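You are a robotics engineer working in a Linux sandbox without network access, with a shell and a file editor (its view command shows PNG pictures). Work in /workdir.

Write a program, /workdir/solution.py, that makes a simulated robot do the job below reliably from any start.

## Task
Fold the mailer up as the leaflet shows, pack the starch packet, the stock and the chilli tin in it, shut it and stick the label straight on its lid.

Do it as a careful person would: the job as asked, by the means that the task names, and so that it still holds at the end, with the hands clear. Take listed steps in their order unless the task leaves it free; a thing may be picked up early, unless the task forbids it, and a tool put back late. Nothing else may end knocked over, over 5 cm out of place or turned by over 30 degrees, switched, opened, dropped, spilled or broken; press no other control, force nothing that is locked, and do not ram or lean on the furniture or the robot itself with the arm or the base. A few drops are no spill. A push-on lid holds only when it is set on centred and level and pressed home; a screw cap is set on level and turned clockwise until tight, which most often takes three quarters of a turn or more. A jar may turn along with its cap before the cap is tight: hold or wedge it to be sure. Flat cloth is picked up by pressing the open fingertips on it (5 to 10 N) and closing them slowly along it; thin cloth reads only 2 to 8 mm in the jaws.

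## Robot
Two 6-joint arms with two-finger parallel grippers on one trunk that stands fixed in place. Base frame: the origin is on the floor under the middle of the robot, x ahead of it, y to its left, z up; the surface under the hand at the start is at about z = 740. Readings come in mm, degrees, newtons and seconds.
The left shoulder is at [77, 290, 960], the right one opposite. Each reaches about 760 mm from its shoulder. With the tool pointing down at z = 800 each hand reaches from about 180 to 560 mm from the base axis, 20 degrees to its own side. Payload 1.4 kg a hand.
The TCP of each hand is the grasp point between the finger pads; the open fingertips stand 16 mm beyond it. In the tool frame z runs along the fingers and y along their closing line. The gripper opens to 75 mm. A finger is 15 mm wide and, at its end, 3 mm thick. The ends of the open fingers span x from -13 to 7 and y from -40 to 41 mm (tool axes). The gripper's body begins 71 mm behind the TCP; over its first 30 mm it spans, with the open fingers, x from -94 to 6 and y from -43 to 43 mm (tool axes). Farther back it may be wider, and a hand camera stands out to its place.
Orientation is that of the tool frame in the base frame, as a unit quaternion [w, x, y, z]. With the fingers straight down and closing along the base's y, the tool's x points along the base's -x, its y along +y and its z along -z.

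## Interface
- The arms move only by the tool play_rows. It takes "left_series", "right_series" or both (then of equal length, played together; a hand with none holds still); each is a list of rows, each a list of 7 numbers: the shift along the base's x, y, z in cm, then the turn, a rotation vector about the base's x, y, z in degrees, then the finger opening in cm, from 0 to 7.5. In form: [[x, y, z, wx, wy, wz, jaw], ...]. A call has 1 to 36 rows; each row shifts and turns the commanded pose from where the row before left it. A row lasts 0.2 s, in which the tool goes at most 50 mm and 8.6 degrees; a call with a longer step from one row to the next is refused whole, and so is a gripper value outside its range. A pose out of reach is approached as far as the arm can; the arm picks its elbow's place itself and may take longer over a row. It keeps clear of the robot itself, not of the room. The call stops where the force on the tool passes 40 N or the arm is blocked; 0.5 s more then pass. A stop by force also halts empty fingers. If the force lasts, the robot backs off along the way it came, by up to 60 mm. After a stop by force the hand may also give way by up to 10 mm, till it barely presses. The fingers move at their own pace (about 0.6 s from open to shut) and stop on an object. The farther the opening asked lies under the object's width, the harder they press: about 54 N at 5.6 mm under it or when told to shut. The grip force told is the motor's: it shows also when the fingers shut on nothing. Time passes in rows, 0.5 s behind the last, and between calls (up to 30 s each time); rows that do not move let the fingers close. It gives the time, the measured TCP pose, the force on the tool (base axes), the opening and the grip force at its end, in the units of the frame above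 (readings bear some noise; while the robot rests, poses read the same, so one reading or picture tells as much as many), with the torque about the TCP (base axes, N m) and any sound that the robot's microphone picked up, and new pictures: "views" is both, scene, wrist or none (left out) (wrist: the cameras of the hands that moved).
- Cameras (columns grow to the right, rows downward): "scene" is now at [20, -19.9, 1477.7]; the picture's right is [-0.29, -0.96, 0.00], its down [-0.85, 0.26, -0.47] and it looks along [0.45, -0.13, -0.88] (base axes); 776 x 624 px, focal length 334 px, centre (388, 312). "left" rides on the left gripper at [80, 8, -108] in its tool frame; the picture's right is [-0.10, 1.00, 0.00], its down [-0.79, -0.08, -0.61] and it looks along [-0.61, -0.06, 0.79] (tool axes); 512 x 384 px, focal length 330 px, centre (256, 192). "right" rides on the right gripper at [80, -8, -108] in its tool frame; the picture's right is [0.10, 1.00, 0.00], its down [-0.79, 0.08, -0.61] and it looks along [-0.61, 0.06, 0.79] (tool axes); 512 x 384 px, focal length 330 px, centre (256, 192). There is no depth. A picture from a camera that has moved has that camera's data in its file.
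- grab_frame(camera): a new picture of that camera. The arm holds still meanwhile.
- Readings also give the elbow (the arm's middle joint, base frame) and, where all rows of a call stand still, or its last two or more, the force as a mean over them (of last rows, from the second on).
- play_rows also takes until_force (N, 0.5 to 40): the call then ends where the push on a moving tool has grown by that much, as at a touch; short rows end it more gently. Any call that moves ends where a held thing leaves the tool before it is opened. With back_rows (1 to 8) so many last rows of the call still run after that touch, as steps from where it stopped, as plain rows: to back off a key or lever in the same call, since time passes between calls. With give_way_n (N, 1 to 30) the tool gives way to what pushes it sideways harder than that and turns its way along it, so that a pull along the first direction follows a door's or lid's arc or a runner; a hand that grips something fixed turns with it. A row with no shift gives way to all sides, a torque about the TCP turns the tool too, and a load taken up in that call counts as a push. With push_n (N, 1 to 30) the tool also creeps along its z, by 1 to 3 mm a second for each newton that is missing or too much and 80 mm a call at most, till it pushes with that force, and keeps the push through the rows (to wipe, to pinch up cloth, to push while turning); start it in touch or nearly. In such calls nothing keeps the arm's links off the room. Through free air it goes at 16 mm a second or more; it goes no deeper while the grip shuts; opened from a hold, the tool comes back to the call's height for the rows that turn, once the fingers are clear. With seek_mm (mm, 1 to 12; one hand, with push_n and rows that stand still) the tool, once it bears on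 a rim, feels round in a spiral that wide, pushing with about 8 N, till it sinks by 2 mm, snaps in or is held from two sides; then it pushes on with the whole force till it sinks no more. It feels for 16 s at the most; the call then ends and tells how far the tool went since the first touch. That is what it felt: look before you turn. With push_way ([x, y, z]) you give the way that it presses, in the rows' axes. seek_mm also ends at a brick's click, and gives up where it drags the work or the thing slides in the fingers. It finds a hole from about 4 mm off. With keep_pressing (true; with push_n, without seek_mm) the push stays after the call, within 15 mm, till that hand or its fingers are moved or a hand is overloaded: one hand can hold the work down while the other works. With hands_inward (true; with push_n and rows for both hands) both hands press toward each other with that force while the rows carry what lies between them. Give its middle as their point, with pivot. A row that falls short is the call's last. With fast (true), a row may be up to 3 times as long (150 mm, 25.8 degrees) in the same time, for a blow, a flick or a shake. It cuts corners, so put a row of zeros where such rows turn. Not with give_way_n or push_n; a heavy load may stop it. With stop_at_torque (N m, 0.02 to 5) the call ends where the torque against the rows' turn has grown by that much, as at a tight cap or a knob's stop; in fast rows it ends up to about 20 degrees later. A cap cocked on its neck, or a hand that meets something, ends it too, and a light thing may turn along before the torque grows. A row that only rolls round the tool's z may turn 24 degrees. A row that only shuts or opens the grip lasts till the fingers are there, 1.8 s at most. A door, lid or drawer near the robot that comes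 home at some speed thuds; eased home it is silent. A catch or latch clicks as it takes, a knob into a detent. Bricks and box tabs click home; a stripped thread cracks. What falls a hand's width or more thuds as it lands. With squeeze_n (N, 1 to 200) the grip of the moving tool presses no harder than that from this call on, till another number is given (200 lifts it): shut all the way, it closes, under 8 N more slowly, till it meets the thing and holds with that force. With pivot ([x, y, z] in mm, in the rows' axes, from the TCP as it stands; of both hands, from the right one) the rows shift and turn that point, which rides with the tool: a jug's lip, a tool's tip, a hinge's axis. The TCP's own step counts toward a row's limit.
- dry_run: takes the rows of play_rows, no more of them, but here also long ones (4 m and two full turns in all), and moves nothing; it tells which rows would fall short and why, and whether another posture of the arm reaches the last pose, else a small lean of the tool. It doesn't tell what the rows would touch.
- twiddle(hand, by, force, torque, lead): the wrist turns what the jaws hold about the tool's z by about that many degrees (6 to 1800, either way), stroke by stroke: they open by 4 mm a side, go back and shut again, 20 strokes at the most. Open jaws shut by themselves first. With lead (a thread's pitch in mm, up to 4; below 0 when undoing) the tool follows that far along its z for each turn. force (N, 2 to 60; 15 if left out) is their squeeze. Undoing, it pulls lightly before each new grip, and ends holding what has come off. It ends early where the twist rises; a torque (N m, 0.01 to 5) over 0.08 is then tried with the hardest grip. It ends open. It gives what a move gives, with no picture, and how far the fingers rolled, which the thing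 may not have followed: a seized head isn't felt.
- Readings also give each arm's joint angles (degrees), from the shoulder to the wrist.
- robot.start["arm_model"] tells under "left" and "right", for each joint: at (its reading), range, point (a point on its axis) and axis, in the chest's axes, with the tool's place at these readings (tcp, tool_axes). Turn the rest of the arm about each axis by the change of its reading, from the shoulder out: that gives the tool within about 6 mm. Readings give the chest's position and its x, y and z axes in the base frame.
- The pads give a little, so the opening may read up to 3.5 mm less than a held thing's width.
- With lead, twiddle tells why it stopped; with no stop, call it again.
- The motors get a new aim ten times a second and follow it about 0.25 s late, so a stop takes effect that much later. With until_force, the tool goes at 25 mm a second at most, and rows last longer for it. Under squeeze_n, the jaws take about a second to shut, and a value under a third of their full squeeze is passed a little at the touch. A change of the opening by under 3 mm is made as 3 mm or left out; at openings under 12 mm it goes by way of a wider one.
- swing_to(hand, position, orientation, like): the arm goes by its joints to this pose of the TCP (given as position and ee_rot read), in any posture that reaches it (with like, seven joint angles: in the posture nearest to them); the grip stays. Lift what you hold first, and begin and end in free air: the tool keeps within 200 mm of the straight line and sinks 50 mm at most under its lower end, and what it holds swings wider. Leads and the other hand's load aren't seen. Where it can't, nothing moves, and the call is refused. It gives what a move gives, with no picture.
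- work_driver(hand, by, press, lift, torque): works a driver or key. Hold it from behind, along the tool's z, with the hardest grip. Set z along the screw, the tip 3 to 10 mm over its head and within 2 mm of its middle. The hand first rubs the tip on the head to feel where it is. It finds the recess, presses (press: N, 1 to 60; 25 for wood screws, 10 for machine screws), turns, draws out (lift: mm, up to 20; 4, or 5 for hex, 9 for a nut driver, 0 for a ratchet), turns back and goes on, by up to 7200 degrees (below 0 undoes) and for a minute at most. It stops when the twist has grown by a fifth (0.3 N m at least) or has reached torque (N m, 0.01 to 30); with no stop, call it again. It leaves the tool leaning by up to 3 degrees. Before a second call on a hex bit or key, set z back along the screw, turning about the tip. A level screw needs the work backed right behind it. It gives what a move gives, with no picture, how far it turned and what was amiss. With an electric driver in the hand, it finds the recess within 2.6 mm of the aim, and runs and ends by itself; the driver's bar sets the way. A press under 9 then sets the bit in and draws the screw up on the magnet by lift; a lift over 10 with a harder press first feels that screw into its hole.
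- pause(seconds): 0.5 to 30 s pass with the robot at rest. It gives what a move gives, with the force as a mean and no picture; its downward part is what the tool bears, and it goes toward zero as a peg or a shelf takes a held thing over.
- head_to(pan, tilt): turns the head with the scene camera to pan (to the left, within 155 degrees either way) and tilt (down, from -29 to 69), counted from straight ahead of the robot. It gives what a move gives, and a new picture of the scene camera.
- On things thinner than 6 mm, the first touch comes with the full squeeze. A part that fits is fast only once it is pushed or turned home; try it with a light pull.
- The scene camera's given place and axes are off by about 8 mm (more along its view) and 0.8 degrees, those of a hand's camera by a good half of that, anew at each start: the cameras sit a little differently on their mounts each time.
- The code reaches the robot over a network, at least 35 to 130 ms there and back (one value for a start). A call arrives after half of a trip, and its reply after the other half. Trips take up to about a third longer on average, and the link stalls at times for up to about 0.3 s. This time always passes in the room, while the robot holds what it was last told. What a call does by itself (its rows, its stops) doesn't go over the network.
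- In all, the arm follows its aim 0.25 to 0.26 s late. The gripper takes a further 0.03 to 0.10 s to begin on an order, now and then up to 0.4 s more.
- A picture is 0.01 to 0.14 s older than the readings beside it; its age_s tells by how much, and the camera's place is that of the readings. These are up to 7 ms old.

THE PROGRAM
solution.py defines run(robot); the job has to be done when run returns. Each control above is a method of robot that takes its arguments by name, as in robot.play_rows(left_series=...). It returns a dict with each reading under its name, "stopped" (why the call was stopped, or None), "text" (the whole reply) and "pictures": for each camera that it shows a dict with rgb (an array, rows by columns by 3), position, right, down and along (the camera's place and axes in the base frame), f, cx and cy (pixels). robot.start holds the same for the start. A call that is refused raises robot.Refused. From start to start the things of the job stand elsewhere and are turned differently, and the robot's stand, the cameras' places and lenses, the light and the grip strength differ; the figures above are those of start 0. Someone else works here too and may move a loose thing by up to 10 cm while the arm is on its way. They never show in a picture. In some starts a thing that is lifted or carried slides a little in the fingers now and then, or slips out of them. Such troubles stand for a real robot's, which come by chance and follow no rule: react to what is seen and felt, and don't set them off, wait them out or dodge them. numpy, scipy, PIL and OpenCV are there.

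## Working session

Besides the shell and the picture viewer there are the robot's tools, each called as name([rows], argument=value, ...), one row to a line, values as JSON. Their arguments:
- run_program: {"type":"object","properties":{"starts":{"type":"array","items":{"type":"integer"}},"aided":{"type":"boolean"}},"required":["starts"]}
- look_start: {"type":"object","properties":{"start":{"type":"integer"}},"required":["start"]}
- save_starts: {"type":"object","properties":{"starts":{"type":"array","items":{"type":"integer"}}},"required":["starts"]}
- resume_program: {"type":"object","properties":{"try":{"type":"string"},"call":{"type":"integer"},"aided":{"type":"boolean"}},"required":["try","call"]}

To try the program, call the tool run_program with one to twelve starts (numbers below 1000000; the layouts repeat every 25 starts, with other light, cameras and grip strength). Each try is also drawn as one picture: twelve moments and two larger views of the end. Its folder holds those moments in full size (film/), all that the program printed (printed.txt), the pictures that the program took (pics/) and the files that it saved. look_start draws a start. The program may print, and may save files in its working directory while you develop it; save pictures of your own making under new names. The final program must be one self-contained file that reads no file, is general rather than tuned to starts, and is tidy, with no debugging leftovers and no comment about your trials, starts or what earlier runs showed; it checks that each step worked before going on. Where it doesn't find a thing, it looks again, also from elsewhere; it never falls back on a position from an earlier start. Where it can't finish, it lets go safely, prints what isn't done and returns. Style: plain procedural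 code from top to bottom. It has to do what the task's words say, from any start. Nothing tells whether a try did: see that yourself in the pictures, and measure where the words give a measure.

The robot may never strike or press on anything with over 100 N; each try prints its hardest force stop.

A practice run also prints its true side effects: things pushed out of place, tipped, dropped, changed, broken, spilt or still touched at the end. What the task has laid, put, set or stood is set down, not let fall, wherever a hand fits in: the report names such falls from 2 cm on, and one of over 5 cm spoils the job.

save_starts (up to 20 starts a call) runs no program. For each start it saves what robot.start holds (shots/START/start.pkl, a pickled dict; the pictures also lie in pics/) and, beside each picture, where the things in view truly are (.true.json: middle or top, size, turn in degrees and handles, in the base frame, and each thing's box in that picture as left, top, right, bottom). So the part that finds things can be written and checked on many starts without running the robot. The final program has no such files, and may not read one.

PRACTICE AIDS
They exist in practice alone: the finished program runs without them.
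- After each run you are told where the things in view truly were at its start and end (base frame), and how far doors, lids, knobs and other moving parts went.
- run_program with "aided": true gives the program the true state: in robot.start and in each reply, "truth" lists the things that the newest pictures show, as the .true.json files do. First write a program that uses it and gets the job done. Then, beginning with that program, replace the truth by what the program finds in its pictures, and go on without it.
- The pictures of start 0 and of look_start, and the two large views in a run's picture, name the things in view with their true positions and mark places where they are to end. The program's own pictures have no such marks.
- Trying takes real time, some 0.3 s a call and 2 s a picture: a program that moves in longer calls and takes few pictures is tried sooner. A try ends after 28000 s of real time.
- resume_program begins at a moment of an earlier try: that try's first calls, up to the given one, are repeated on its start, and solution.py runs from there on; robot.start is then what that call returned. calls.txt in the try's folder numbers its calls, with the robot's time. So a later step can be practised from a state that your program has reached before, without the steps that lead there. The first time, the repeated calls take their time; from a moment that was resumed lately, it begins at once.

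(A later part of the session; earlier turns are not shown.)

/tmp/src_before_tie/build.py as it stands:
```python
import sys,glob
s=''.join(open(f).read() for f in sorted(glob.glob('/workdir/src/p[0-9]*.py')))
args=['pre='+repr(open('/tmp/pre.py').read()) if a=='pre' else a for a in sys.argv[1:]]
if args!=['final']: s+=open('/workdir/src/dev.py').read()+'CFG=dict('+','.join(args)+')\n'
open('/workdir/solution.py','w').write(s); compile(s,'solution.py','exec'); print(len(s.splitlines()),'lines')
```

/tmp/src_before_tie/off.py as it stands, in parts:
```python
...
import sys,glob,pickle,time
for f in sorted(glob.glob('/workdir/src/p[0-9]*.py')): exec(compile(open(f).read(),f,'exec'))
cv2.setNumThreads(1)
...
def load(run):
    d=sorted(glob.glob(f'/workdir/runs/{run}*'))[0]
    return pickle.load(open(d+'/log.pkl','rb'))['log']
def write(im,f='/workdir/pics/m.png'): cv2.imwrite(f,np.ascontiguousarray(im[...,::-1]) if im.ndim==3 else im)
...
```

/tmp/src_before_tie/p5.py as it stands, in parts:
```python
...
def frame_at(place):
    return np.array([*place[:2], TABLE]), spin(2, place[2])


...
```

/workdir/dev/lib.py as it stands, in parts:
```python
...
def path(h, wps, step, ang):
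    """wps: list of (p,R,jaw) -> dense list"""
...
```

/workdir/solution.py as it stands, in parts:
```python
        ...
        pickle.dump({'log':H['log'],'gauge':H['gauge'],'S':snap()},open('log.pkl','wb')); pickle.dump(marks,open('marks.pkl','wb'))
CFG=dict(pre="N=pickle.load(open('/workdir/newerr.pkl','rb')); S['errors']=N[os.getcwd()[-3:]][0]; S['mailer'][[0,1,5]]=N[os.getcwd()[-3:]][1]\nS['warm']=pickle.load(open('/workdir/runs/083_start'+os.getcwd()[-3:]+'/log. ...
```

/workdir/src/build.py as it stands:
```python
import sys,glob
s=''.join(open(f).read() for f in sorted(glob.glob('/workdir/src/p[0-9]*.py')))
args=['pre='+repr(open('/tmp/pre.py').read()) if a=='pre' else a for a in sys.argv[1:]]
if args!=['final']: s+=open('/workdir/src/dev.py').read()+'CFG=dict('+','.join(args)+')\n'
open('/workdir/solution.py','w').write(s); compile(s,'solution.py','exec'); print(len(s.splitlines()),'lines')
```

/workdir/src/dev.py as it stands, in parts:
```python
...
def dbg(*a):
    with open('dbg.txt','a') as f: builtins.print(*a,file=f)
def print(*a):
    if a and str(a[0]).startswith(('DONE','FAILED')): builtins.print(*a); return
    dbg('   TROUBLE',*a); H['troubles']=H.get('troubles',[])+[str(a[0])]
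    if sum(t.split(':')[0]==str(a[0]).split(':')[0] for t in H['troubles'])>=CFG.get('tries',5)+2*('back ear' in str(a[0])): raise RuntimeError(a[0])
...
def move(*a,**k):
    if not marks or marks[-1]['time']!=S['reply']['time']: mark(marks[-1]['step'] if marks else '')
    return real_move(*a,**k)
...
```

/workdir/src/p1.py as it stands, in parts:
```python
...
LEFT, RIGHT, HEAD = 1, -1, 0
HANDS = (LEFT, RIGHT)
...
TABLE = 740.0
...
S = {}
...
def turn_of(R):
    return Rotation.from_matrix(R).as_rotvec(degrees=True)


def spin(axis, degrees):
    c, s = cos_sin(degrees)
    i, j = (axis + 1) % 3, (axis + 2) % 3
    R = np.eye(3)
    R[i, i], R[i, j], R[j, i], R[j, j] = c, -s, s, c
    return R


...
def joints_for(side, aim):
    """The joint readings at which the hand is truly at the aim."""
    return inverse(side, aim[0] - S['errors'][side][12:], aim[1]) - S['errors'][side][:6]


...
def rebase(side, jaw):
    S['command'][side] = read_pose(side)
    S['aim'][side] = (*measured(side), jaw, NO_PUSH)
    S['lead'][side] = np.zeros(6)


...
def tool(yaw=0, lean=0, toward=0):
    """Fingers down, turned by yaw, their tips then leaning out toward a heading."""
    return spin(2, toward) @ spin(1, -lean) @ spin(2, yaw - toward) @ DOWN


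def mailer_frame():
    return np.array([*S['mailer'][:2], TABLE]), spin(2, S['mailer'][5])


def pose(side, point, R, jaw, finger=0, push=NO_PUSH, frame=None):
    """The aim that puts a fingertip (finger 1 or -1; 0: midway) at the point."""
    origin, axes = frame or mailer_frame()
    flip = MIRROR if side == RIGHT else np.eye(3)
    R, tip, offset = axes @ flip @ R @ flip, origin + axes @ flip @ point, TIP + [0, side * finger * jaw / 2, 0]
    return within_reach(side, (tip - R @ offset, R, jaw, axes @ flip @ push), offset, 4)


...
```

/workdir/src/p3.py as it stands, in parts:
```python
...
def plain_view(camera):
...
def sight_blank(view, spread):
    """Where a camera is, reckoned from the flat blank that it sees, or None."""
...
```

run_program(starts=[119,112,104], aided=true)

```text
start 119: the program ran to its end; ended at 22 s after 13 calls; force stops 0; side effects: none; picture: runs/093_start119/film.png
truly, at the start (base frame, mm): mailer middle [397.0, 27.0, 741.0], turned -59.0 degrees; starch packet middle [446.0, 482.0, 754.0], turned -75.0 degrees; mailer inside top [400.0, 29.0, 743.0], turned -59.0 degrees; stock middle [533.0, 501.0, 754.0], turned -75.0 degrees; chilli tin middle [357.0, 463.0, 754.0], turned -78.0 degrees; label middle [409.0, -362.0, 815.0], turned -101.0 degrees; mailer front wall middle [313.0, -23.0, 741.0], turned to 0.0 degrees (shut 90.0, open 0.0); mailer left front ear middle [243.0, 95.0, 741.0], turned to -0.0 degrees (shut 90.0, open 0.0); mailer right front ear middle [384.0, -141.0, 741.0], turned to -0.0 degrees (shut 90.0, open 0.0); mailer left outer wall middle [320.0, 156.0, 741.0], turned to -0.0 degrees (shut 90.0, open 0.0); mailer left wall top middle [300.0, 190.0, 741.0], turned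 to 0.0 degrees (shut 90.0, open 0.0); mailer right outer wall middle [474.0, -102.0, 741.0], turned to 0.0 degrees (shut 90.0, open 0.0); mailer back wall middle [481.0, 77.0, 741.0], turned to -0.0 degrees (shut 90.0, open 0.0); mailer left inner wall middle [279.0, 224.0, 741.0], turned to 0.0 degrees (shut 90.0, open 0.0); mailer right wall top middle [494.0, -136.0, 741.0], turned to 0.0 degrees (shut 90.0, open 0.0); mailer left back ear middle [409.0, 195.0, 741.0], turned to 0.0 degrees (shut 90.0, open 0.0)
truly, at the end (base frame, mm): mailer middle [397.0, 27.0, 741.0], turned -59.0 degrees; starch packet middle [446.0, 482.0, 754.0], turned -75.0 degrees; mailer inside top [400.0, 29.0, 743.0], turned -59.0 degrees; stock middle [533.0, 501.0, 754.0], turned -75.0 degrees; chilli tin middle [357.0, 463.0, 754.0], turned -78.0 degrees; label middle [409.0, -362.0, 815.0], turned -101.0 degrees; mailer left outer wall middle [320.0, 156.0, 741.0], turned to -0.0 degrees (shut 90.0, open 0.0); mailer left wall top middle [300.0, 190.0, 741.0], turned to 0.0 degrees (shut 90.0, open 0.0); mailer left front ear middle [243.0, 95.0, 741.0], turned to -0.0 degrees (shut 90.0, open 0.0); mailer left back ear middle [409.0, 195.0, 741.0], turned to 0.0 degrees (shut 90.0, open 0.0); mailer left inner wall middle [279.0, 224.0, 741.0], turned to 0.0 degrees (shut 90.0, open 0.0); mailer front wall middle [313.0, -23.0, 741.0], turned to 0.0 degrees (shut 90.0, open 0.0); mailer back wall middle [481.0, 77.0, 741.0], turned to -0.0 degrees (shut 90.0, open 0.0); label feeder middle [444.0, -369.0, 777.0], turned -101.0 degrees; mailer left lid wing middle [498.0, 238.0, 741.0], turned to 0.0 degrees (shut 90.0, open 0.0); mailer lid middle [564.0, 126.0, 741.0], turned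 to -0.0 degrees (shut 90.0, open 0.0)
truly, parts that move: mailer front wall turns from 90 (shut) to 0 (open) degrees: 0 at the start, 0 to 0 on the way, 0 at the end; mailer left front ear turns from 90 (shut) to 0 (open) degrees: -0 at the start, -0 to -0 on the way, -0 at the end; mailer right front ear turns from 90 (shut) to 0 (open) degrees: -0 at the start, -0 to -0 on the way, -0 at the end; mailer left outer wall turns from 90 (shut) to 0 (open) degrees: -0 at the start, -0 to -0 on the way, -0 at the end; mailer left wall top turns from 90 (shut) to 0 (open) degrees: 0 at the start, 0 to 0 on the way, 0 at the end; mailer right outer wall turns from 90 (shut) to 0 (open) degrees: 0 at the start, 0 to 0 on the way, 0 at the end; mailer back wall turns from 90 (shut) to 0 (open) degrees: -0 at the start, -0 to -0 on the way, -0 at the end; mailer left inner wall turns from 90 (shut) to 0 (open) degrees: 0 at the start, 0 to 0 on the way, 0 at the end
DONE

start 112: the program ran to its end; ended at 21 s after 13 calls; force stops 0; side effects: none; picture: runs/093_start112/film.png
truly, at the start (base frame, mm): mailer middle [379.0, 75.0, 741.0], turned -123.0 degrees; starch packet middle [370.0, 480.0, 754.0], turned -69.0 degrees; mailer inside top [382.0, 73.0, 743.0], turned -123.0 degrees; stock middle [455.0, 507.0, 754.0], turned -69.0 degrees; chilli tin middle [284.0, 452.0, 754.0], turned -72.0 degrees; label middle [334.0, -302.0, 815.0], turned -87.0 degrees; label feeder middle [369.0, -301.0, 777.0], turned -87.0 degrees; mailer right lid wing middle [472.0, -139.0, 741.0], turned to 0.0 degrees (shut 90.0, open 0.0); mailer right back ear middle [386.0, -93.0, 741.0], turned to 0.0 degrees (shut 90.0, open 0.0); white goods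 tray middle [368.0, 479.0, 747.0], turned -72.0 degrees; mailer right inner wall middle [255.0, -117.0, 741.0], turned to 0.0 degrees (shut 90.0, open 0.0); mailer right wall top middle [276.0, -84.0, 741.0], turned to 0.0 degrees (shut 90.0, open 0.0); mailer right outer wall middle [298.0, -51.0, 741.0], turned to 0.0 degrees (shut 90.0, open 0.0); mailer lid middle [542.0, -30.0, 741.0], turned to -0.0 degrees (shut 90.0, open 0.0); mailer left front ear middle [372.0, 243.0, 741.0], turned to -0.0 degrees (shut 90.0, open 0.0); mailer tuck flap middle [620.0, -80.0, 741.0], turned to -0.0 degrees (shut 90.0, open 0.0)
truly, at the end (base frame, mm): mailer middle [379.0, 75.0, 741.0], turned -123.0 degrees; mailer inside top [382.0, 73.0, 743.0], turned -123.0 degrees; label middle [334.0, -302.0, 815.0], turned -87.0 degrees; mailer front wall middle [297.0, 128.0, 741.0], turned to 0.0 degrees (shut 90.0, open 0.0); mailer left front ear middle [372.0, 243.0, 741.0], turned to -0.0 degrees (shut 90.0, open 0.0); mailer left outer wall middle [460.0, 201.0, 741.0], turned to 0.0 degrees (shut 90.0, open 0.0); mailer back wall middle [461.0, 22.0, 741.0], turned to -0.0 degrees (shut 90.0, open 0.0); label feeder middle [369.0, -301.0, 777.0], turned -87.0 degrees; mailer left wall top middle [482.0, 235.0, 741.0], turned to 0.0 degrees (shut 90.0, open 0.0); mailer right front ear middle [223.0, 12.0, 741.0], turned to -0.0 degrees (shut 90.0, open 0.0); mailer left back ear middle [535.0, 139.0, 741.0], turned to 0.0 degrees (shut 90.0, open 0.0); mailer right outer wall middle [298.0, -51.0, 741.0], turned to 0.0 degrees (shut 90.0, open 0.0); mailer left inner wall middle [503.0, 268.0, 741.0], turned to 0.0 degrees (shut 90.0, open 0.0); mailer right wall top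 middle [276.0, -84.0, 741.0], turned to 0.0 degrees (shut 90.0, open 0.0); mailer right back ear middle [386.0, -93.0, 741.0], turned to 0.0 degrees (shut 90.0, open 0.0); mailer lid middle [542.0, -30.0, 741.0], turned to -0.0 degrees (shut 90.0, open 0.0)
truly, parts that move: mailer right lid wing turns from 90 (shut) to 0 (open) degrees: 0 at the start, 0 to 0 on the way, 0 at the end; mailer right back ear turns from 90 (shut) to 0 (open) degrees: 0 at the start, 0 to 0 on the way, 0 at the end; mailer right inner wall turns from 90 (shut) to 0 (open) degrees: 0 at the start, 0 to 0 on the way, 0 at the end; mailer right wall top turns from 90 (shut) to 0 (open) degrees: 0 at the start, 0 to 0 on the way, 0 at the end; mailer right outer wall turns from 90 (shut) to 0 (open) degrees: 0 at the start, 0 to 0 on the way, 0 at the end; mailer lid turns from 90 (shut) to 0 (open) degrees: -0 at the start, -0 to -0 on the way, -0 at the end; mailer left front ear turns from 90 (shut) to 0 (open) degrees: -0 at the start, -0 to -0 on the way, -0 at the end; mailer tuck flap turns from 90 (shut) to 0 (open) degrees: -0 at the start, -0 to -0 on the way, -0 at the end
DONE

start 104: the program ran to its end; ended at 21 s after 13 calls; force stops 0; side effects: none; picture: runs/093_start104/film.png
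truly, at the start (base frame, mm): mailer middle [412.0, -96.0, 741.0], turned -84.0 degrees; starch packet middle [442.0, 284.0, 754.0], turned -105.0 degrees; mailer inside top [416.0, -96.0, 743.0], turned -84.0 degrees; stock middle [526.0, 256.0, 754.0], turned -105.0 degrees; chilli tin middle [356.0, 313.0, 754.0], turned -108.0 degrees; label middle [427.0, -525.0, 815.0], turned -74.0 degrees; mailer front wall middle [315.0, -107.0, 741.0], turned to 0.0 degrees (shut 90.0, open 0.0); mailer right front ear middle [332.0, -244.0, 741.0], turned to -0.0 degrees (shut 90.0, open 0.0); mailer right outer wall middle [429.0, -245.0, 741.0], turned to 0.0 degrees (shut 90.0, open 0.0); mailer left front ear middle [301.0, 30.0, 741.0], turned to -0.0 degrees (shut 90.0, open 0.0); mailer right wall top middle [434.0, -285.0, 741.0], turned to 0.0 degrees (shut 90.0, open 0.0); mailer left outer wall middle [396.0, 53.0, 741.0], turned to 0.0 degrees (shut 90.0, open 0.0); mailer back wall middle [510.0, -85.0, 741.0], turned to -0.0 degrees (shut 90.0, open 0.0); mailer right inner wall middle [438.0, -324.0, 741.0], turned to 0.0 degrees (shut 90.0, open 0.0); mailer right back ear middle [524.0, -222.0, 741.0], turned to 0.0 degrees (shut 90.0, open 0.0); mailer left wall top middle [391.0, 92.0, 741.0], turned to 0.0 degrees (shut 90.0, open 0.0)
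truly, at the end (base frame, mm): mailer middle [412.0, -96.0, 741.0], turned -84.0 degrees; starch packet middle [442.0, 284.0, 754.0], turned -105.0 degrees; mailer inside top [416.0, -96.0, 743.0], turned -84.0 degrees; stock middle [526.0, 256.0, 754.0], turned -105.0 degrees; chilli tin middle [356.0, 313.0, 754.0], turned -108.0 degrees; label middle [427.0, -525.0, 815.0], turned -74.0 degrees; mailer left inner wall middle [387.0, 131.0, 741.0], turned to 0.0 degrees (shut 90.0, open 0.0); mailer left wall top middle [391.0, 92.0, 741.0], turned to 0.0 degrees (shut 90.0, open 0.0); mailer left outer wall middle [396.0, 53.0, 741.0], turned to 0.0 degrees (shut 90.0, open 0.0); mailer left front ear middle [301.0, 30.0, 741.0], turned to -0.0 degrees (shut 90.0, open 0.0); mailer left back ear middle [493.0, 51.0, 741.0], turned to 0.0 degrees (shut 90.0, open 0.0); white goods tray middle [439.0, 285.0, 747.0], turned -108.0 degrees; mailer front wall middle [315.0, -107.0, 741.0], turned to 0.0 degrees (shut 90.0, open 0.0); mailer right front ear middle [332.0, -244.0, 741.0], turned to -0.0 degrees (shut 90.0, open 0.0); mailer right inner wall middle [438.0, -324.0, 741.0], turned to 0.0 degrees (shut 90.0, open 0.0); label feeder middle [461.0, -515.0, 777.0], turned -74.0 degrees
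truly, parts that move: mailer front wall turns from 90 (shut) to 0 (open) degrees: 0 at the start, 0 to 0 on the way, 0 at the end; mailer right front ear turns from 90 (shut) to 0 (open) degrees: -0 at the start, -0 to -0 on the way, -0 at the end; mailer right outer wall turns from 90 (shut) to 0 (open) degrees: 0 at the start, 0 to 0 on the way, 0 at the end; mailer left front ear turns from 90 (shut) to 0 (open) degrees: -0 at the start, -0 to -0 on the way, -0 at the end; mailer right wall top turns from 90 (shut) to 0 (open) degrees: 0 at the start, 0 to 0 on the way, 0 at the end; mailer left outer wall turns from 90 (shut) to 0 (open) degrees: 0 at the start, 0 to 0 on the way, 0 at the end; mailer back wall turns from 90 (shut) to 0 (open) degrees: -0 at the start, -0 to -0 on the way, -0 at the end; mailer right inner wall turns from 90 (shut) to 0 (open) degrees: 0 at the start, 0 to 0 on the way, 0 at the end
DONE
```

```bash
cd /workdir && for d in runs/093*; do echo $d; grep -v '^#' $d/dbg.txt | cut -c1-150; done
```

```text
runs/093_start104
=== pre
   J4 76 75.9 None
   J4 80 79.9 None
   J4 82 82.2 None
   J4 84 84.1 None
   J4 85 84.5 None
   J4 86 86.5 None
   J4 87 86.6 None
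   J4 88 87.4 None
   J4 84 84.8 None
   J4 80 79.9 None
   J4 76 76.1 None
   J4 76 75.9 None
RESULT DONE
runs/093_start112
=== pre
   J4 76 76.2 None
   J4 80 79.9 None
   J4 82 81.9 None
   J4 84 84.3 None
   J4 85 84.7 None
   J4 86 85.8 None
   J4 87 85.9 None
   >> left hand out of reach, approached as far as the arm can row 1 (row 1: joint 4 at its end (1 is at the shoulder); short by 6.0 mm and 1.0 degree
   J4 88 85.9 None
   J4 84 85.8 None
   J4 80 82.6 None
   J4 76 75.9 None
   J4 76 75.9 None
RESULT DONE
runs/093_start119
=== pre
   J4 76 76.4 None
   J4 80 79.9 None
   J4 82 81.7 None
   J4 84 84.3 None
   J4 85 84.8 None
   J4 86 85.8 None
   J4 87 87.0 None
   J4 88 87.2 None
   J4 84 84.5 None
   J4 80 79.8 None
   J4 76 76.4 None
   J4 76 76.0 None
RESULT DONE
```

```bash
cd /workdir && cat > /tmp/g12.py <<'E'
import sys; sys.path.insert(0,'/workdir/src')
from off import *
for d in sorted(glob.glob('/workdir/runs/093*')):
    P=pickle.load(open(d+'/log.pkl','rb')); S.update(P['S']); S['mailer'][2]=TABLE; print(d)
    for e in P['log'][1:]:
        S['reply']=e['r']; v=plain_view(LEFT); s=sight_blank(v,np.repeat([15,4],3))
        print(e['r']['left_joint angles'][4],s and turn_of(mailer_frame()[1]@s['axes']@v['axes'].T))
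E
python3 /tmp/g12.py
```

```text
/workdir/runs/093_start104
75.9 [-0.4 -1.4 -0.1]
79.9 [ 0.1 -1.5  0. ]
82.2 [ 0.2 -1.2  0. ]
84.1 [ 0.1 -0.6  0.1]
84.5 [ 0.1 -0.8  0.1]
86.5 [ 0.3 -1.3  0.2]
86.6 [ 0.1 -1.2 -0. ]
87.4 [ 0.  -0.7  0.2]
84.8 [ 0.3 -1.1  0.1]
79.9 [ 0.1 -1.4 -0.1]
76.1 [-0.2 -1.1 -0.2]
75.9 [-0.2 -1.2 -0.2]
/workdir/runs/093_start112
76.2 [0.7 0.3 0.1]
79.9 [0.9 0.2 0.4]
81.9 [1.1 0.1 0.4]
84.3 [1.1 0.1 0.4]
84.7 [1.  0.1 0.2]
85.8 [ 1.1 -0.2  0.3]
85.9 [ 1.  -0.2  0.2]
85.9 [ 1.1 -0.3  0.3]
85.8 [ 1.  -0.3  0.5]
82.6 [1.2 0.1 0.6]
75.9 [ 0.3  0.3 -0.2]
75.9 [1.1 0.4 0.3]
/workdir/runs/093_start119
76.4 [0.7 0.4 0.9]
79.9 [-0.1  0.1  0.5]
81.7 [-0.3 -0.   0.4]
84.3 [-1.1 -0.9 -0.1]
84.8 [-1.2 -1.1 -0.2]
85.8 [-1.  -1.4 -0.4]
87.0 [-1.  -1.2 -0.3]
87.2 [-1.2 -1.4 -0.3]
84.5 [-1.1 -0.9 -0.2]
79.8 [0.4 0.2 0.6]
76.4 [0.7 0.3 0.5]
76.0 [0.7 0.4 0.7]
```

```bash
cd /workdir && cat > /tmp/pre.py <<'E'
N=pickle.load(open('/workdir/newerr.pkl','rb')); S['errors']=N[os.getcwd()[-3:]][0]; S['mailer'][[0,1,5]]=N[os.getcwd()[-3:]][1]; S['mailer'][2]=TABLE
S['warm']=pickle.load(open('/workdir/runs/083_start'+os.getcwd()[-3:]+'/log.pkl','rb'))['S']['warm']
for s in HANDS: rebase(s,72)
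F=frame_at([0,0,0])
move({RIGHT:[pose(RIGHT,[290,395,250],tool(0,10),75,frame=F)]})
def within_reach(side,aim,*a,**k): return aim
for j3 in (75,55,45,38,32,27,22,45,75):
    aim=next(a for a in (pose(LEFT,[x,S['mailer'][1]+150,110],spin(1,-8)@tool(-90,15,-90),72,frame=F) for x in range(350,700,2)) if joints_for(LEFT,a)[2]<j3)
    for k in range(3):
        move({LEFT:[aim]},rest=2*k,free=True,views='wrist'); v=plain_view(LEFT); s=sight_blank(v,np.repeat([18,5],3)); o,A=mailer_frame()
        dbg('   J3',j3,S['reply']['left_joint angles'],s and turn_of(A@s['axes']@v['axes'].T),s and o+A@s['pivot']-v['pivot'])
E
python3 src/build.py pre "first='end'"
```

```text
1825 lines
```

run_program(starts=[119,112], aided=true)

```text
start 119: the program ran to its end; ended at 55 s after 28 calls; force stops 0; side effects: none; picture: runs/094_start119/film.png
truly, at the start (base frame, mm): mailer middle [397.0, 27.0, 741.0], turned -59.0 degrees; starch packet middle [446.0, 482.0, 754.0], turned -75.0 degrees; mailer inside top [400.0, 29.0, 743.0], turned -59.0 degrees; stock middle [533.0, 501.0, 754.0], turned -75.0 degrees; chilli tin middle [357.0, 463.0, 754.0], turned -78.0 degrees; label middle [409.0, -362.0, 815.0], turned -101.0 degrees; mailer front wall middle [313.0, -23.0, 741.0], turned to 0.0 degrees (shut 90.0, open 0.0); mailer left front ear middle [243.0, 95.0, 741.0], turned to -0.0 degrees (shut 90.0, open 0.0); mailer right front ear middle [384.0, -141.0, 741.0], turned to -0.0 degrees (shut 90.0, open 0.0); mailer left outer wall middle [320.0, 156.0, 741.0], turned to -0.0 degrees (shut 90.0, open 0.0); mailer left wall top middle [300.0, 190.0, 741.0], turned to 0.0 degrees (shut 90.0, open 0.0); mailer right outer wall middle [474.0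, -102.0, 741.0], turned to 0.0 degrees (shut 90.0, open 0.0); mailer back wall middle [481.0, 77.0, 741.0], turned to -0.0 degrees (shut 90.0, open 0.0); mailer left inner wall middle [279.0, 224.0, 741.0], turned to 0.0 degrees (shut 90.0, open 0.0); mailer right wall top middle [494.0, -136.0, 741.0], turned to 0.0 degrees (shut 90.0, open 0.0); mailer left back ear middle [409.0, 195.0, 741.0], turned to 0.0 degrees (shut 90.0, open 0.0)
truly, at the end (base frame, mm): mailer middle [397.0, 27.0, 741.0], turned -59.0 degrees; starch packet middle [446.0, 482.0, 754.0], turned -75.0 degrees; mailer inside top [400.0, 29.0, 743.0], turned -59.0 degrees; label middle [409.0, -362.0, 815.0], turned -101.0 degrees; mailer left lid wing middle [498.0, 238.0, 741.0], turned to 0.0 degrees (shut 90.0, open 0.0); mailer lid middle [564.0, 126.0, 741.0], turned to -0.0 degrees (shut 90.0, open 0.0); mailer left back ear middle [409.0, 195.0, 741.0], turned to 0.0 degrees (shut 90.0, open 0.0); mailer back wall middle [481.0, 77.0, 741.0], turned to -0.0 degrees (shut 90.0, open 0.0); mailer tuck flap middle [644.0, 174.0, 741.0], turned to -0.0 degrees (shut 90.0, open 0.0); mailer left outer wall middle [320.0, 156.0, 741.0], turned to -0.0 degrees (shut 90.0, open 0.0); mailer left wall top middle [300.0, 190.0, 741.0], turned to 0.0 degrees (shut 90.0, open 0.0); mailer right lid wing middle [630.0, 15.0, 741.0], turned to 0.0 degrees (shut 90.0, open 0.0); mailer left inner wall middle [279.0, 224.0, 741.0], turned to 0.0 degrees (shut 90.0, open 0.0); mailer right back ear middle [550.0, -42.0, 741.0], turned to 0.0 degrees (shut 90.0, open 0.0); label feeder middle [444.0, -369.0, 777.0], turned -101.0 degrees; mailer left front ear middle [243.0, 95.0, 741.0], turned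 to -0.0 degrees (shut 90.0, open 0.0)
truly, parts that move: mailer front wall turns from 90 (shut) to 0 (open) degrees: 0 at the start, 0 to 0 on the way, 0 at the end; mailer left front ear turns from 90 (shut) to 0 (open) degrees: -0 at the start, -0 to -0 on the way, -0 at the end; mailer right front ear turns from 90 (shut) to 0 (open) degrees: -0 at the start, -0 to -0 on the way, -0 at the end; mailer left outer wall turns from 90 (shut) to 0 (open) degrees: -0 at the start, -0 to -0 on the way, -0 at the end; mailer left wall top turns from 90 (shut) to 0 (open) degrees: 0 at the start, 0 to 0 on the way, 0 at the end; mailer right outer wall turns from 90 (shut) to 0 (open) degrees: 0 at the start, 0 to 0 on the way, 0 at the end; mailer back wall turns from 90 (shut) to 0 (open) degrees: -0 at the start, -0 to -0 on the way, -0 at the end; mailer left inner wall turns from 90 (shut) to 0 (open) degrees: 0 at the start, 0 to 0 on the way, 0 at the end
DONE

start 112: the program ran to its end; ended at 40 s after 21 calls; force stops 1, the hardest at 40 N; side effects: none; picture: runs/094_start112/film.png
truly, at the start (base frame, mm): mailer middle [379.0, 75.0, 741.0], turned -123.0 degrees; starch packet middle [370.0, 480.0, 754.0], turned -69.0 degrees; mailer inside top [382.0, 73.0, 743.0], turned -123.0 degrees; stock middle [455.0, 507.0, 754.0], turned -69.0 degrees; chilli tin middle [284.0, 452.0, 754.0], turned -72.0 degrees; label middle [334.0, -302.0, 815.0], turned -87.0 degrees; label feeder middle [369.0, -301.0, 777.0], turned -87.0 degrees; mailer right lid wing middle [472.0, -139.0, 741.0], turned to 0.0 degrees (shut 90.0, open 0.0); mailer right back ear middle [386.0, -93.0, 741.0], turned to 0.0 degrees (shut 90.0, open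 0.0); white goods tray middle [368.0, 479.0, 747.0], turned -72.0 degrees; mailer right inner wall middle [255.0, -117.0, 741.0], turned to 0.0 degrees (shut 90.0, open 0.0); mailer right wall top middle [276.0, -84.0, 741.0], turned to 0.0 degrees (shut 90.0, open 0.0); mailer right outer wall middle [298.0, -51.0, 741.0], turned to 0.0 degrees (shut 90.0, open 0.0); mailer lid middle [542.0, -30.0, 741.0], turned to -0.0 degrees (shut 90.0, open 0.0); mailer left front ear middle [372.0, 243.0, 741.0], turned to -0.0 degrees (shut 90.0, open 0.0); mailer tuck flap middle [620.0, -80.0, 741.0], turned to -0.0 degrees (shut 90.0, open 0.0)
truly, at the end (base frame, mm): mailer middle [379.0, 75.0, 741.0], turned -123.0 degrees; starch packet middle [370.0, 480.0, 754.0], turned -69.0 degrees; mailer inside top [382.0, 73.0, 743.0], turned -123.0 degrees; stock middle [455.0, 507.0, 754.0], turned -69.0 degrees; chilli tin middle [284.0, 452.0, 754.0], turned -72.0 degrees; label middle [334.0, -302.0, 815.0], turned -87.0 degrees; mailer left inner wall middle [503.0, 268.0, 741.0], turned to 0.0 degrees (shut 90.0, open 0.0); mailer left back ear middle [535.0, 139.0, 741.0], turned to 0.0 degrees (shut 90.0, open 0.0); mailer left wall top middle [482.0, 235.0, 741.0], turned to 0.0 degrees (shut 90.0, open 0.0); mailer left outer wall middle [460.0, 201.0, 741.0], turned to 0.0 degrees (shut 90.0, open 0.0); mailer left lid wing middle [612.0, 79.0, 741.0], turned to 0.0 degrees (shut 90.0, open 0.0); mailer left front ear middle [372.0, 243.0, 741.0], turned to -0.0 degrees (shut 90.0, open 0.0); label feeder middle [369.0, -301.0, 777.0], turned -87.0 degrees; mailer back wall middle [461.0, 22.0, 741.0], turned to -0.0 degrees (shut 90.0, open 0.0); mailer lid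 middle [542.0, -30.0, 741.0], turned to -0.0 degrees (shut 90.0, open 0.0); mailer leaflet middle [787.0, 0.0, 873.0], turned -91.0 degrees
truly, parts that move: mailer right lid wing turns from 90 (shut) to 0 (open) degrees: 0 at the start, 0 to 0 on the way, 0 at the end; mailer right back ear turns from 90 (shut) to 0 (open) degrees: 0 at the start, 0 to 0 on the way, 0 at the end; mailer right inner wall turns from 90 (shut) to 0 (open) degrees: 0 at the start, 0 to 0 on the way, 0 at the end; mailer right wall top turns from 90 (shut) to 0 (open) degrees: 0 at the start, 0 to 0 on the way, 0 at the end; mailer right outer wall turns from 90 (shut) to 0 (open) degrees: 0 at the start, 0 to 0 on the way, 0 at the end; mailer lid turns from 90 (shut) to 0 (open) degrees: -0 at the start, -0 to -0 on the way, -0 at the end; mailer left front ear turns from 90 (shut) to 0 (open) degrees: -0 at the start, -0 to -0 on the way, -0 at the end; mailer tuck flap turns from 90 (shut) to 0 (open) degrees: -0 at the start, -0 to -0 on the way, -0 at the end
FAILED pre: Trouble('stopped in row 1 (left hand): the force on the tool passed its limit at 40 N (the readings are from after the stop); the commanded pose is now the measured one')
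```

```bash
cd /workdir && for d in runs/094*; do echo $d; grep -v '^#' $d/dbg.txt | cut -c1-150; done
```

```text
runs/094_start112
=== pre
   J3 75 [9.0, 39.7, 0.0, 75.5, 50.4, 75.1, -80.6] [0.8 0.2 0.9] [-6.7  2.5  3.1]
   J3 75 [9.0, 40.6, 0.0, 74.0, 51.6, 75.0, -80.9] [0.7 0.1 0.9] [-6.5  2.6  2.7]
   J3 75 [9.0, 40.6, 0.0, 74.1, 51.5, 75.0, -80.9] [0.6 0.2 0.9] [-6.5  2.3  2.1]
   J3 55 [8.4, 50.5, 0.0, 56.5, 59.4, 75.0, -81.2] [ 0.3 -0.   0.6] [-8.9 -1.1 -0.4]
   J3 55 [8.3, 51.4, 0.0, 55.0, 59.7, 75.0, -81.7] [0.4 0.1 0.8] [-9.3  0.4  0.5]
   J3 55 [8.3, 51.4, 0.0, 55.1, 59.7, 75.0, -81.7] [0.4 0.1 0.7] [-9.1  0.6  0.8]
   J3 45 [7.8, 57.7, 0.0, 43.9, 64.8, 74.5, -81.7] [0.4 0.2 0.9] [-14.    1.4  -3.1]
   J3 45 [7.9, 57.9, 0.0, 43.3, 65.3, 74.9, -81.7] [ 0.1 -0.4  1.1] [-12.8   2.   -1.9]
   J3 45 [7.9, 58.0, 0.0, 43.8, 65.1, 74.8, -82.0] [ 0.4 -0.1  1. ] [-11.9   2.5  -1.6]
   J3 38 [7.9, 59.2, 0.0, 39.1, 66.8, 74.8, -81.9] [ 0.3 -0.4  1. ] [-13.8   2.6  -0.7]
   J3 38 [7.8, 61.3, 0.0, 36.5, 68.8, 74.8, -82.0] [ 0.3 -0.3  0.9] [-14.    1.6  -1.1]
   J3 38 [7.8, 62.2, 0.0, 36.9, 68.0, 74.8, -81.9] [ 0.3 -0.2  0.9] [-14.7   1.5  -2.3]
   J3 32 [7.7, 62.8, 0.0, 32.2, 70.2, 74.8, -82.0] [0.4 0.8 0.9] [-19.6   2.1  -7.7]
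   J3 32 [7.7, 65.2, 0.0, 28.7, 72.5, 74.8, -82.0] [ 0.4 -0.2  0.8] [-19.6   1.9  -2.6]
   J3 32 [7.7, 65.6, 0.0, 28.3, 72.6, 74.8, -82.0] [ 0.3 -0.2  0.8] [-19.7   2.   -3.3]
   J3 27 [7.8, 65.9, 0.0, 28.9, 72.1, 74.8, -82.2] [ 0.3 -0.3  0.9] [-20.6   2.2  -3.6]
   J3 27 [7.7, 66.9, 0.0, 27.9, 72.3, 74.8, -82.3] [ 0.3 -0.2  1. ] [-24.7   2.   -7. ]
   J3 27 [7.7, 67.3, 0.0, 27.4, 72.7, 74.8, -82.1] [ 0.3 -0.4  0.9] [-23.4   1.9  -5.6]
   STOPPED stopped in row 1 (left hand): the force on the tool passed its limit at 40 N (the readings are from after the stop); the commanded pose is 

RESULT FAILED pre: Trouble('stopped in row 1 (left hand): the force on the tool passed its limit at 40 N (the readings are from after the stop); the c
runs/094_start119
=== pre
   J3 75 [15.5, 40.8, 0.0, 75.0, 57.8, 76.9, -76.8] [0.4 0.  0.5] [-1.8  1.  -0.5]
   J3 75 [15.4, 41.4, 0.0, 74.5, 57.7, 76.7, -77.1] [0.5 0.1 0.4] [-1.9 -0.2 -0.6]
   J3 75 [15.3, 41.4, 0.0, 74.5, 57.7, 76.7, -77.2] [0.4 0.1 0.3] [-2.4 -0.7 -0.6]
   J3 55 [13.5, 51.6, 0.0, 55.6, 65.7, 76.1, -78.8] [0.5 0.3 0. ] [-1.9 -1.  -0.9]
   J3 55 [13.7, 52.5, 0.0, 55.3, 66.1, 76.1, -78.7] [0.5 0.3 0.1] [-1.9  0.1 -1.6]
   J3 55 [13.8, 52.5, 0.0, 55.2, 66.2, 76.1, -78.6] [0.4 0.3 0.2] [-1.8  1.5 -1.1]
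   J3 45 [13.8, 59.5, 0.0, 41.9, 73.5, 76.3, -78.6] [-0.1 -1.4  0.1] [ 4.7 -1.2  6.9]
   J3 45 [13.6, 58.7, 0.0, 44.3, 71.1, 76.3, -78.9] [0.4 0.4 0. ] [-3.9 -0.5 -2.3]
   J3 45 [13.6, 58.5, 0.0, 44.7, 70.8, 76.4, -78.9] [ 0.3  0.5 -0.1] [-3.4 -1.5 -2.7]
   J3 38 [13.5, 61.2, 0.0, 36.0, 75.1, 76.3, -78.9] [ 0.2 -0.  -0.1] [-3.3 -1.6  0. ]
   J3 38 [13.3, 61.2, 0.0, 38.4, 74.6, 76.4, -79.1] [ 0.3  0.3 -0.1] [-5.  -0.9 -3.2]
   J3 38 [13.3, 62.0, 0.0, 37.1, 75.0, 76.4, -79.1] [ 0.3  0.4 -0.2] [-5.3 -1.  -3.3]
   J3 32 [13.2, 67.7, 0.0, 28.1, 80.1, 76.3, -79.5] [-0.3 -2.4 -0.3] [ 9.  -8.4 12. ]
   J3 32 [13.1, 64.6, 0.0, 32.5, 76.4, 76.2, -79.5] [ 0.4  0.5 -0.3] [-9.2 -0.2 -5. ]
   J3 32 [13.1, 65.8, 0.0, 28.6, 78.8, 76.2, -79.3] [ 0.4  0.4 -0.3] [-9.4  0.  -4.7]
   J3 27 [13.2, 65.3, 0.0, 30.2, 78.1, 76.3, -79.2] [ 0.4  0.4 -0.2] [-9.9  0.3 -4.8]
   J3 27 [13.1, 69.8, 0.0, 23.9, 81.6, 76.3, -79.3] [-0.  -1.4 -0.4] [-1.2 -3.9  5.8]
   J3 27 [13.0, 63.9, 0.0, 29.8, 77.9, 76.1, -79.3] [ 0.3  0.3 -0.2] [-11.6   1.   -4.9]
   J3 22 [13.0, 73.8, 0.0, 18.6, 86.2, 76.3, -79.3] [-0.4 -2.4 -0.2] [ 3.9 -2.8 11.7]
   J3 22 [12.9, 71.6, 0.0, 17.5, 85.1, 76.2, -79.7] [ 0.4  0.4 -0.3] [-1.5 -4.5 -5.5]
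   J3 22 [12.9, 75.2, 0.0, 15.7, 87.3, 76.2, -79.5] [ 0.7  1.  -0.4] [-1.6 -4.4 -4.2]
   J3 45 [13.7, 57.3, 0.0, 44.1, 70.1, 76.2, -78.6] [ 1.1  2.1 -0. ] [-32.6   6.8 -17. ]
   J3 45 [13.6, 57.3, 0.0, 45.9, 71.6, 76.3, -78.6] [ 2.3  6.3 -0.2] [-30.3   5.5 -29.7]
   J3 45 [13.6, 59.0, 0.0, 41.5, 72.7, 76.4, -78.8] [0.3 0.3 0. ] [-3.9  0.3 -2.5]
   J3 75 [15.3, 41.4, 0.0, 76.1, 55.7, 76.9, -77.3] [1.4 3.6 0.6] [-22.6   6.  -20.3]
   J3 75 [15.3, 41.5, 0.0, 75.0, 58.2, 76.8, -77.3] [0.4 0.1 0.5] [-1.9  0.4 -0.7]
   J3 75 [15.3, 41.5, 0.0, 74.1, 58.2, 76.8, -76.9] [0.4 0.  0.5] [-2.6  0.5 -0.8]
RESULT DONE
```

```bash
cd /workdir && cat > /tmp/j3.py <<'E'
import sys; sys.path.insert(0,'/workdir/src')
from off import *
import collections
D=collections.defaultdict(dict)
for d in sorted(glob.glob('/workdir/runs/'+sys.argv[1]+'*')):
    if not os.path.exists(d+'/log.pkl'): continue
    for e in pickle.load(open(d+'/log.pkl','rb'))['log']:
        for s in 'left','right':
            j=e['r'][s+'_joint angles'][3]; k=(e['where'].split(':')[0],s[0]); D[k][d[-3:]]=min(D[k].get(d[-3:],999),j)
for k,v in D.items():
    x=np.array(sorted(v.values()))
    if x[0]<52: print(k,len(x),x[:9].round().astype(int))
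E
python3 /tmp/j3.py 083
```

```text
('survey/look', 'r') 12 [36 60 60 66 77 85 87 90 96]
('drag_blank/drag', 'l') 12 [44 74 76 76 79 80 84 90 92]
('drag_blank/drag', 'r') 12 [ 28  72  83  89  91  91  92  98 100]
('fold_back_ear', 'l') 12 [25 29 34 40 41 50 52 53 59]
('fold_back_ear', 'r') 12 [17 41 46 51 59 61 63 69 69]
('fold_back_ear/let_go', 'l') 12 [21 23 30 30 34 34 38 42 46]
('fold_back_ear/let_go', 'r') 12 [30 43 46 51 59 64 69 70 72]
('fold_back_ear/look', 'l') 12 [ 25  91  91  99 101 101 102 103 105]
('fold_back_ear/look', 'r') 12 [ 36  86  90  92  96  96  98 100 101]
('fold_back_ear/pinch', 'l') 12 [20 26 27 27 32 44 46 49 53]
('fold_back_ear/hold', 'l') 12 [24 29 34 40 41 50 52 54 59]
('raise_back_wall/pinch', 'l') 12 [24 25 29 32 36 36 45 51 54]
('raise_back_wall/pinch', 'r') 12 [33 35 44 49 51 51 54 57 59]
('raise_back_wall/carry', 'r') 12 [52 53 54 57 60 61 61 64 68]
('raise_back_wall/let_go', 'r') 12 [35 38 40 44 48 48 48 52 58]
('recover/withdraw', 'l') 12 [23 30 56 56 78 80 86 87 91]
('recover/withdraw', 'r') 12 [ 23  44  67  79  81  99 101 104 104]
('recover', 'l') 6 [ 24  91  92  98 100 122]
('recover', 'r') 6 [ 36  67 105 111 118 130]
('recover/look', 'l') 12 [ 24  87  92  94  98 100 102 104 105]
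('fold_side_wall/hold_back_wall', 'r') 11 [48 52 54 57 58 61 62 66 68]
('hold_back_wall/carry', 'r') 11 [48 52 54 57 58 61 62 66 68]
('hold_back_wall/let_go', 'r') 11 [48 52 54 57 58 61 62 66 68]
('pack', 'l') 8 [18 48 62 70 72 85 87 90]
('pack/close_in', 'l') 8 [ 23  42  57  69  81  92  93 109]
('bend_tuck', 'r') 5 [44 45 48 48 51]
('stick_label', 'l') 3 [47 47 47]
('stick_label', 'r') 3 [44 72 79]
('<module>', 'l') 11 [ 24  92 100 105 106 116 118 118 120]
```

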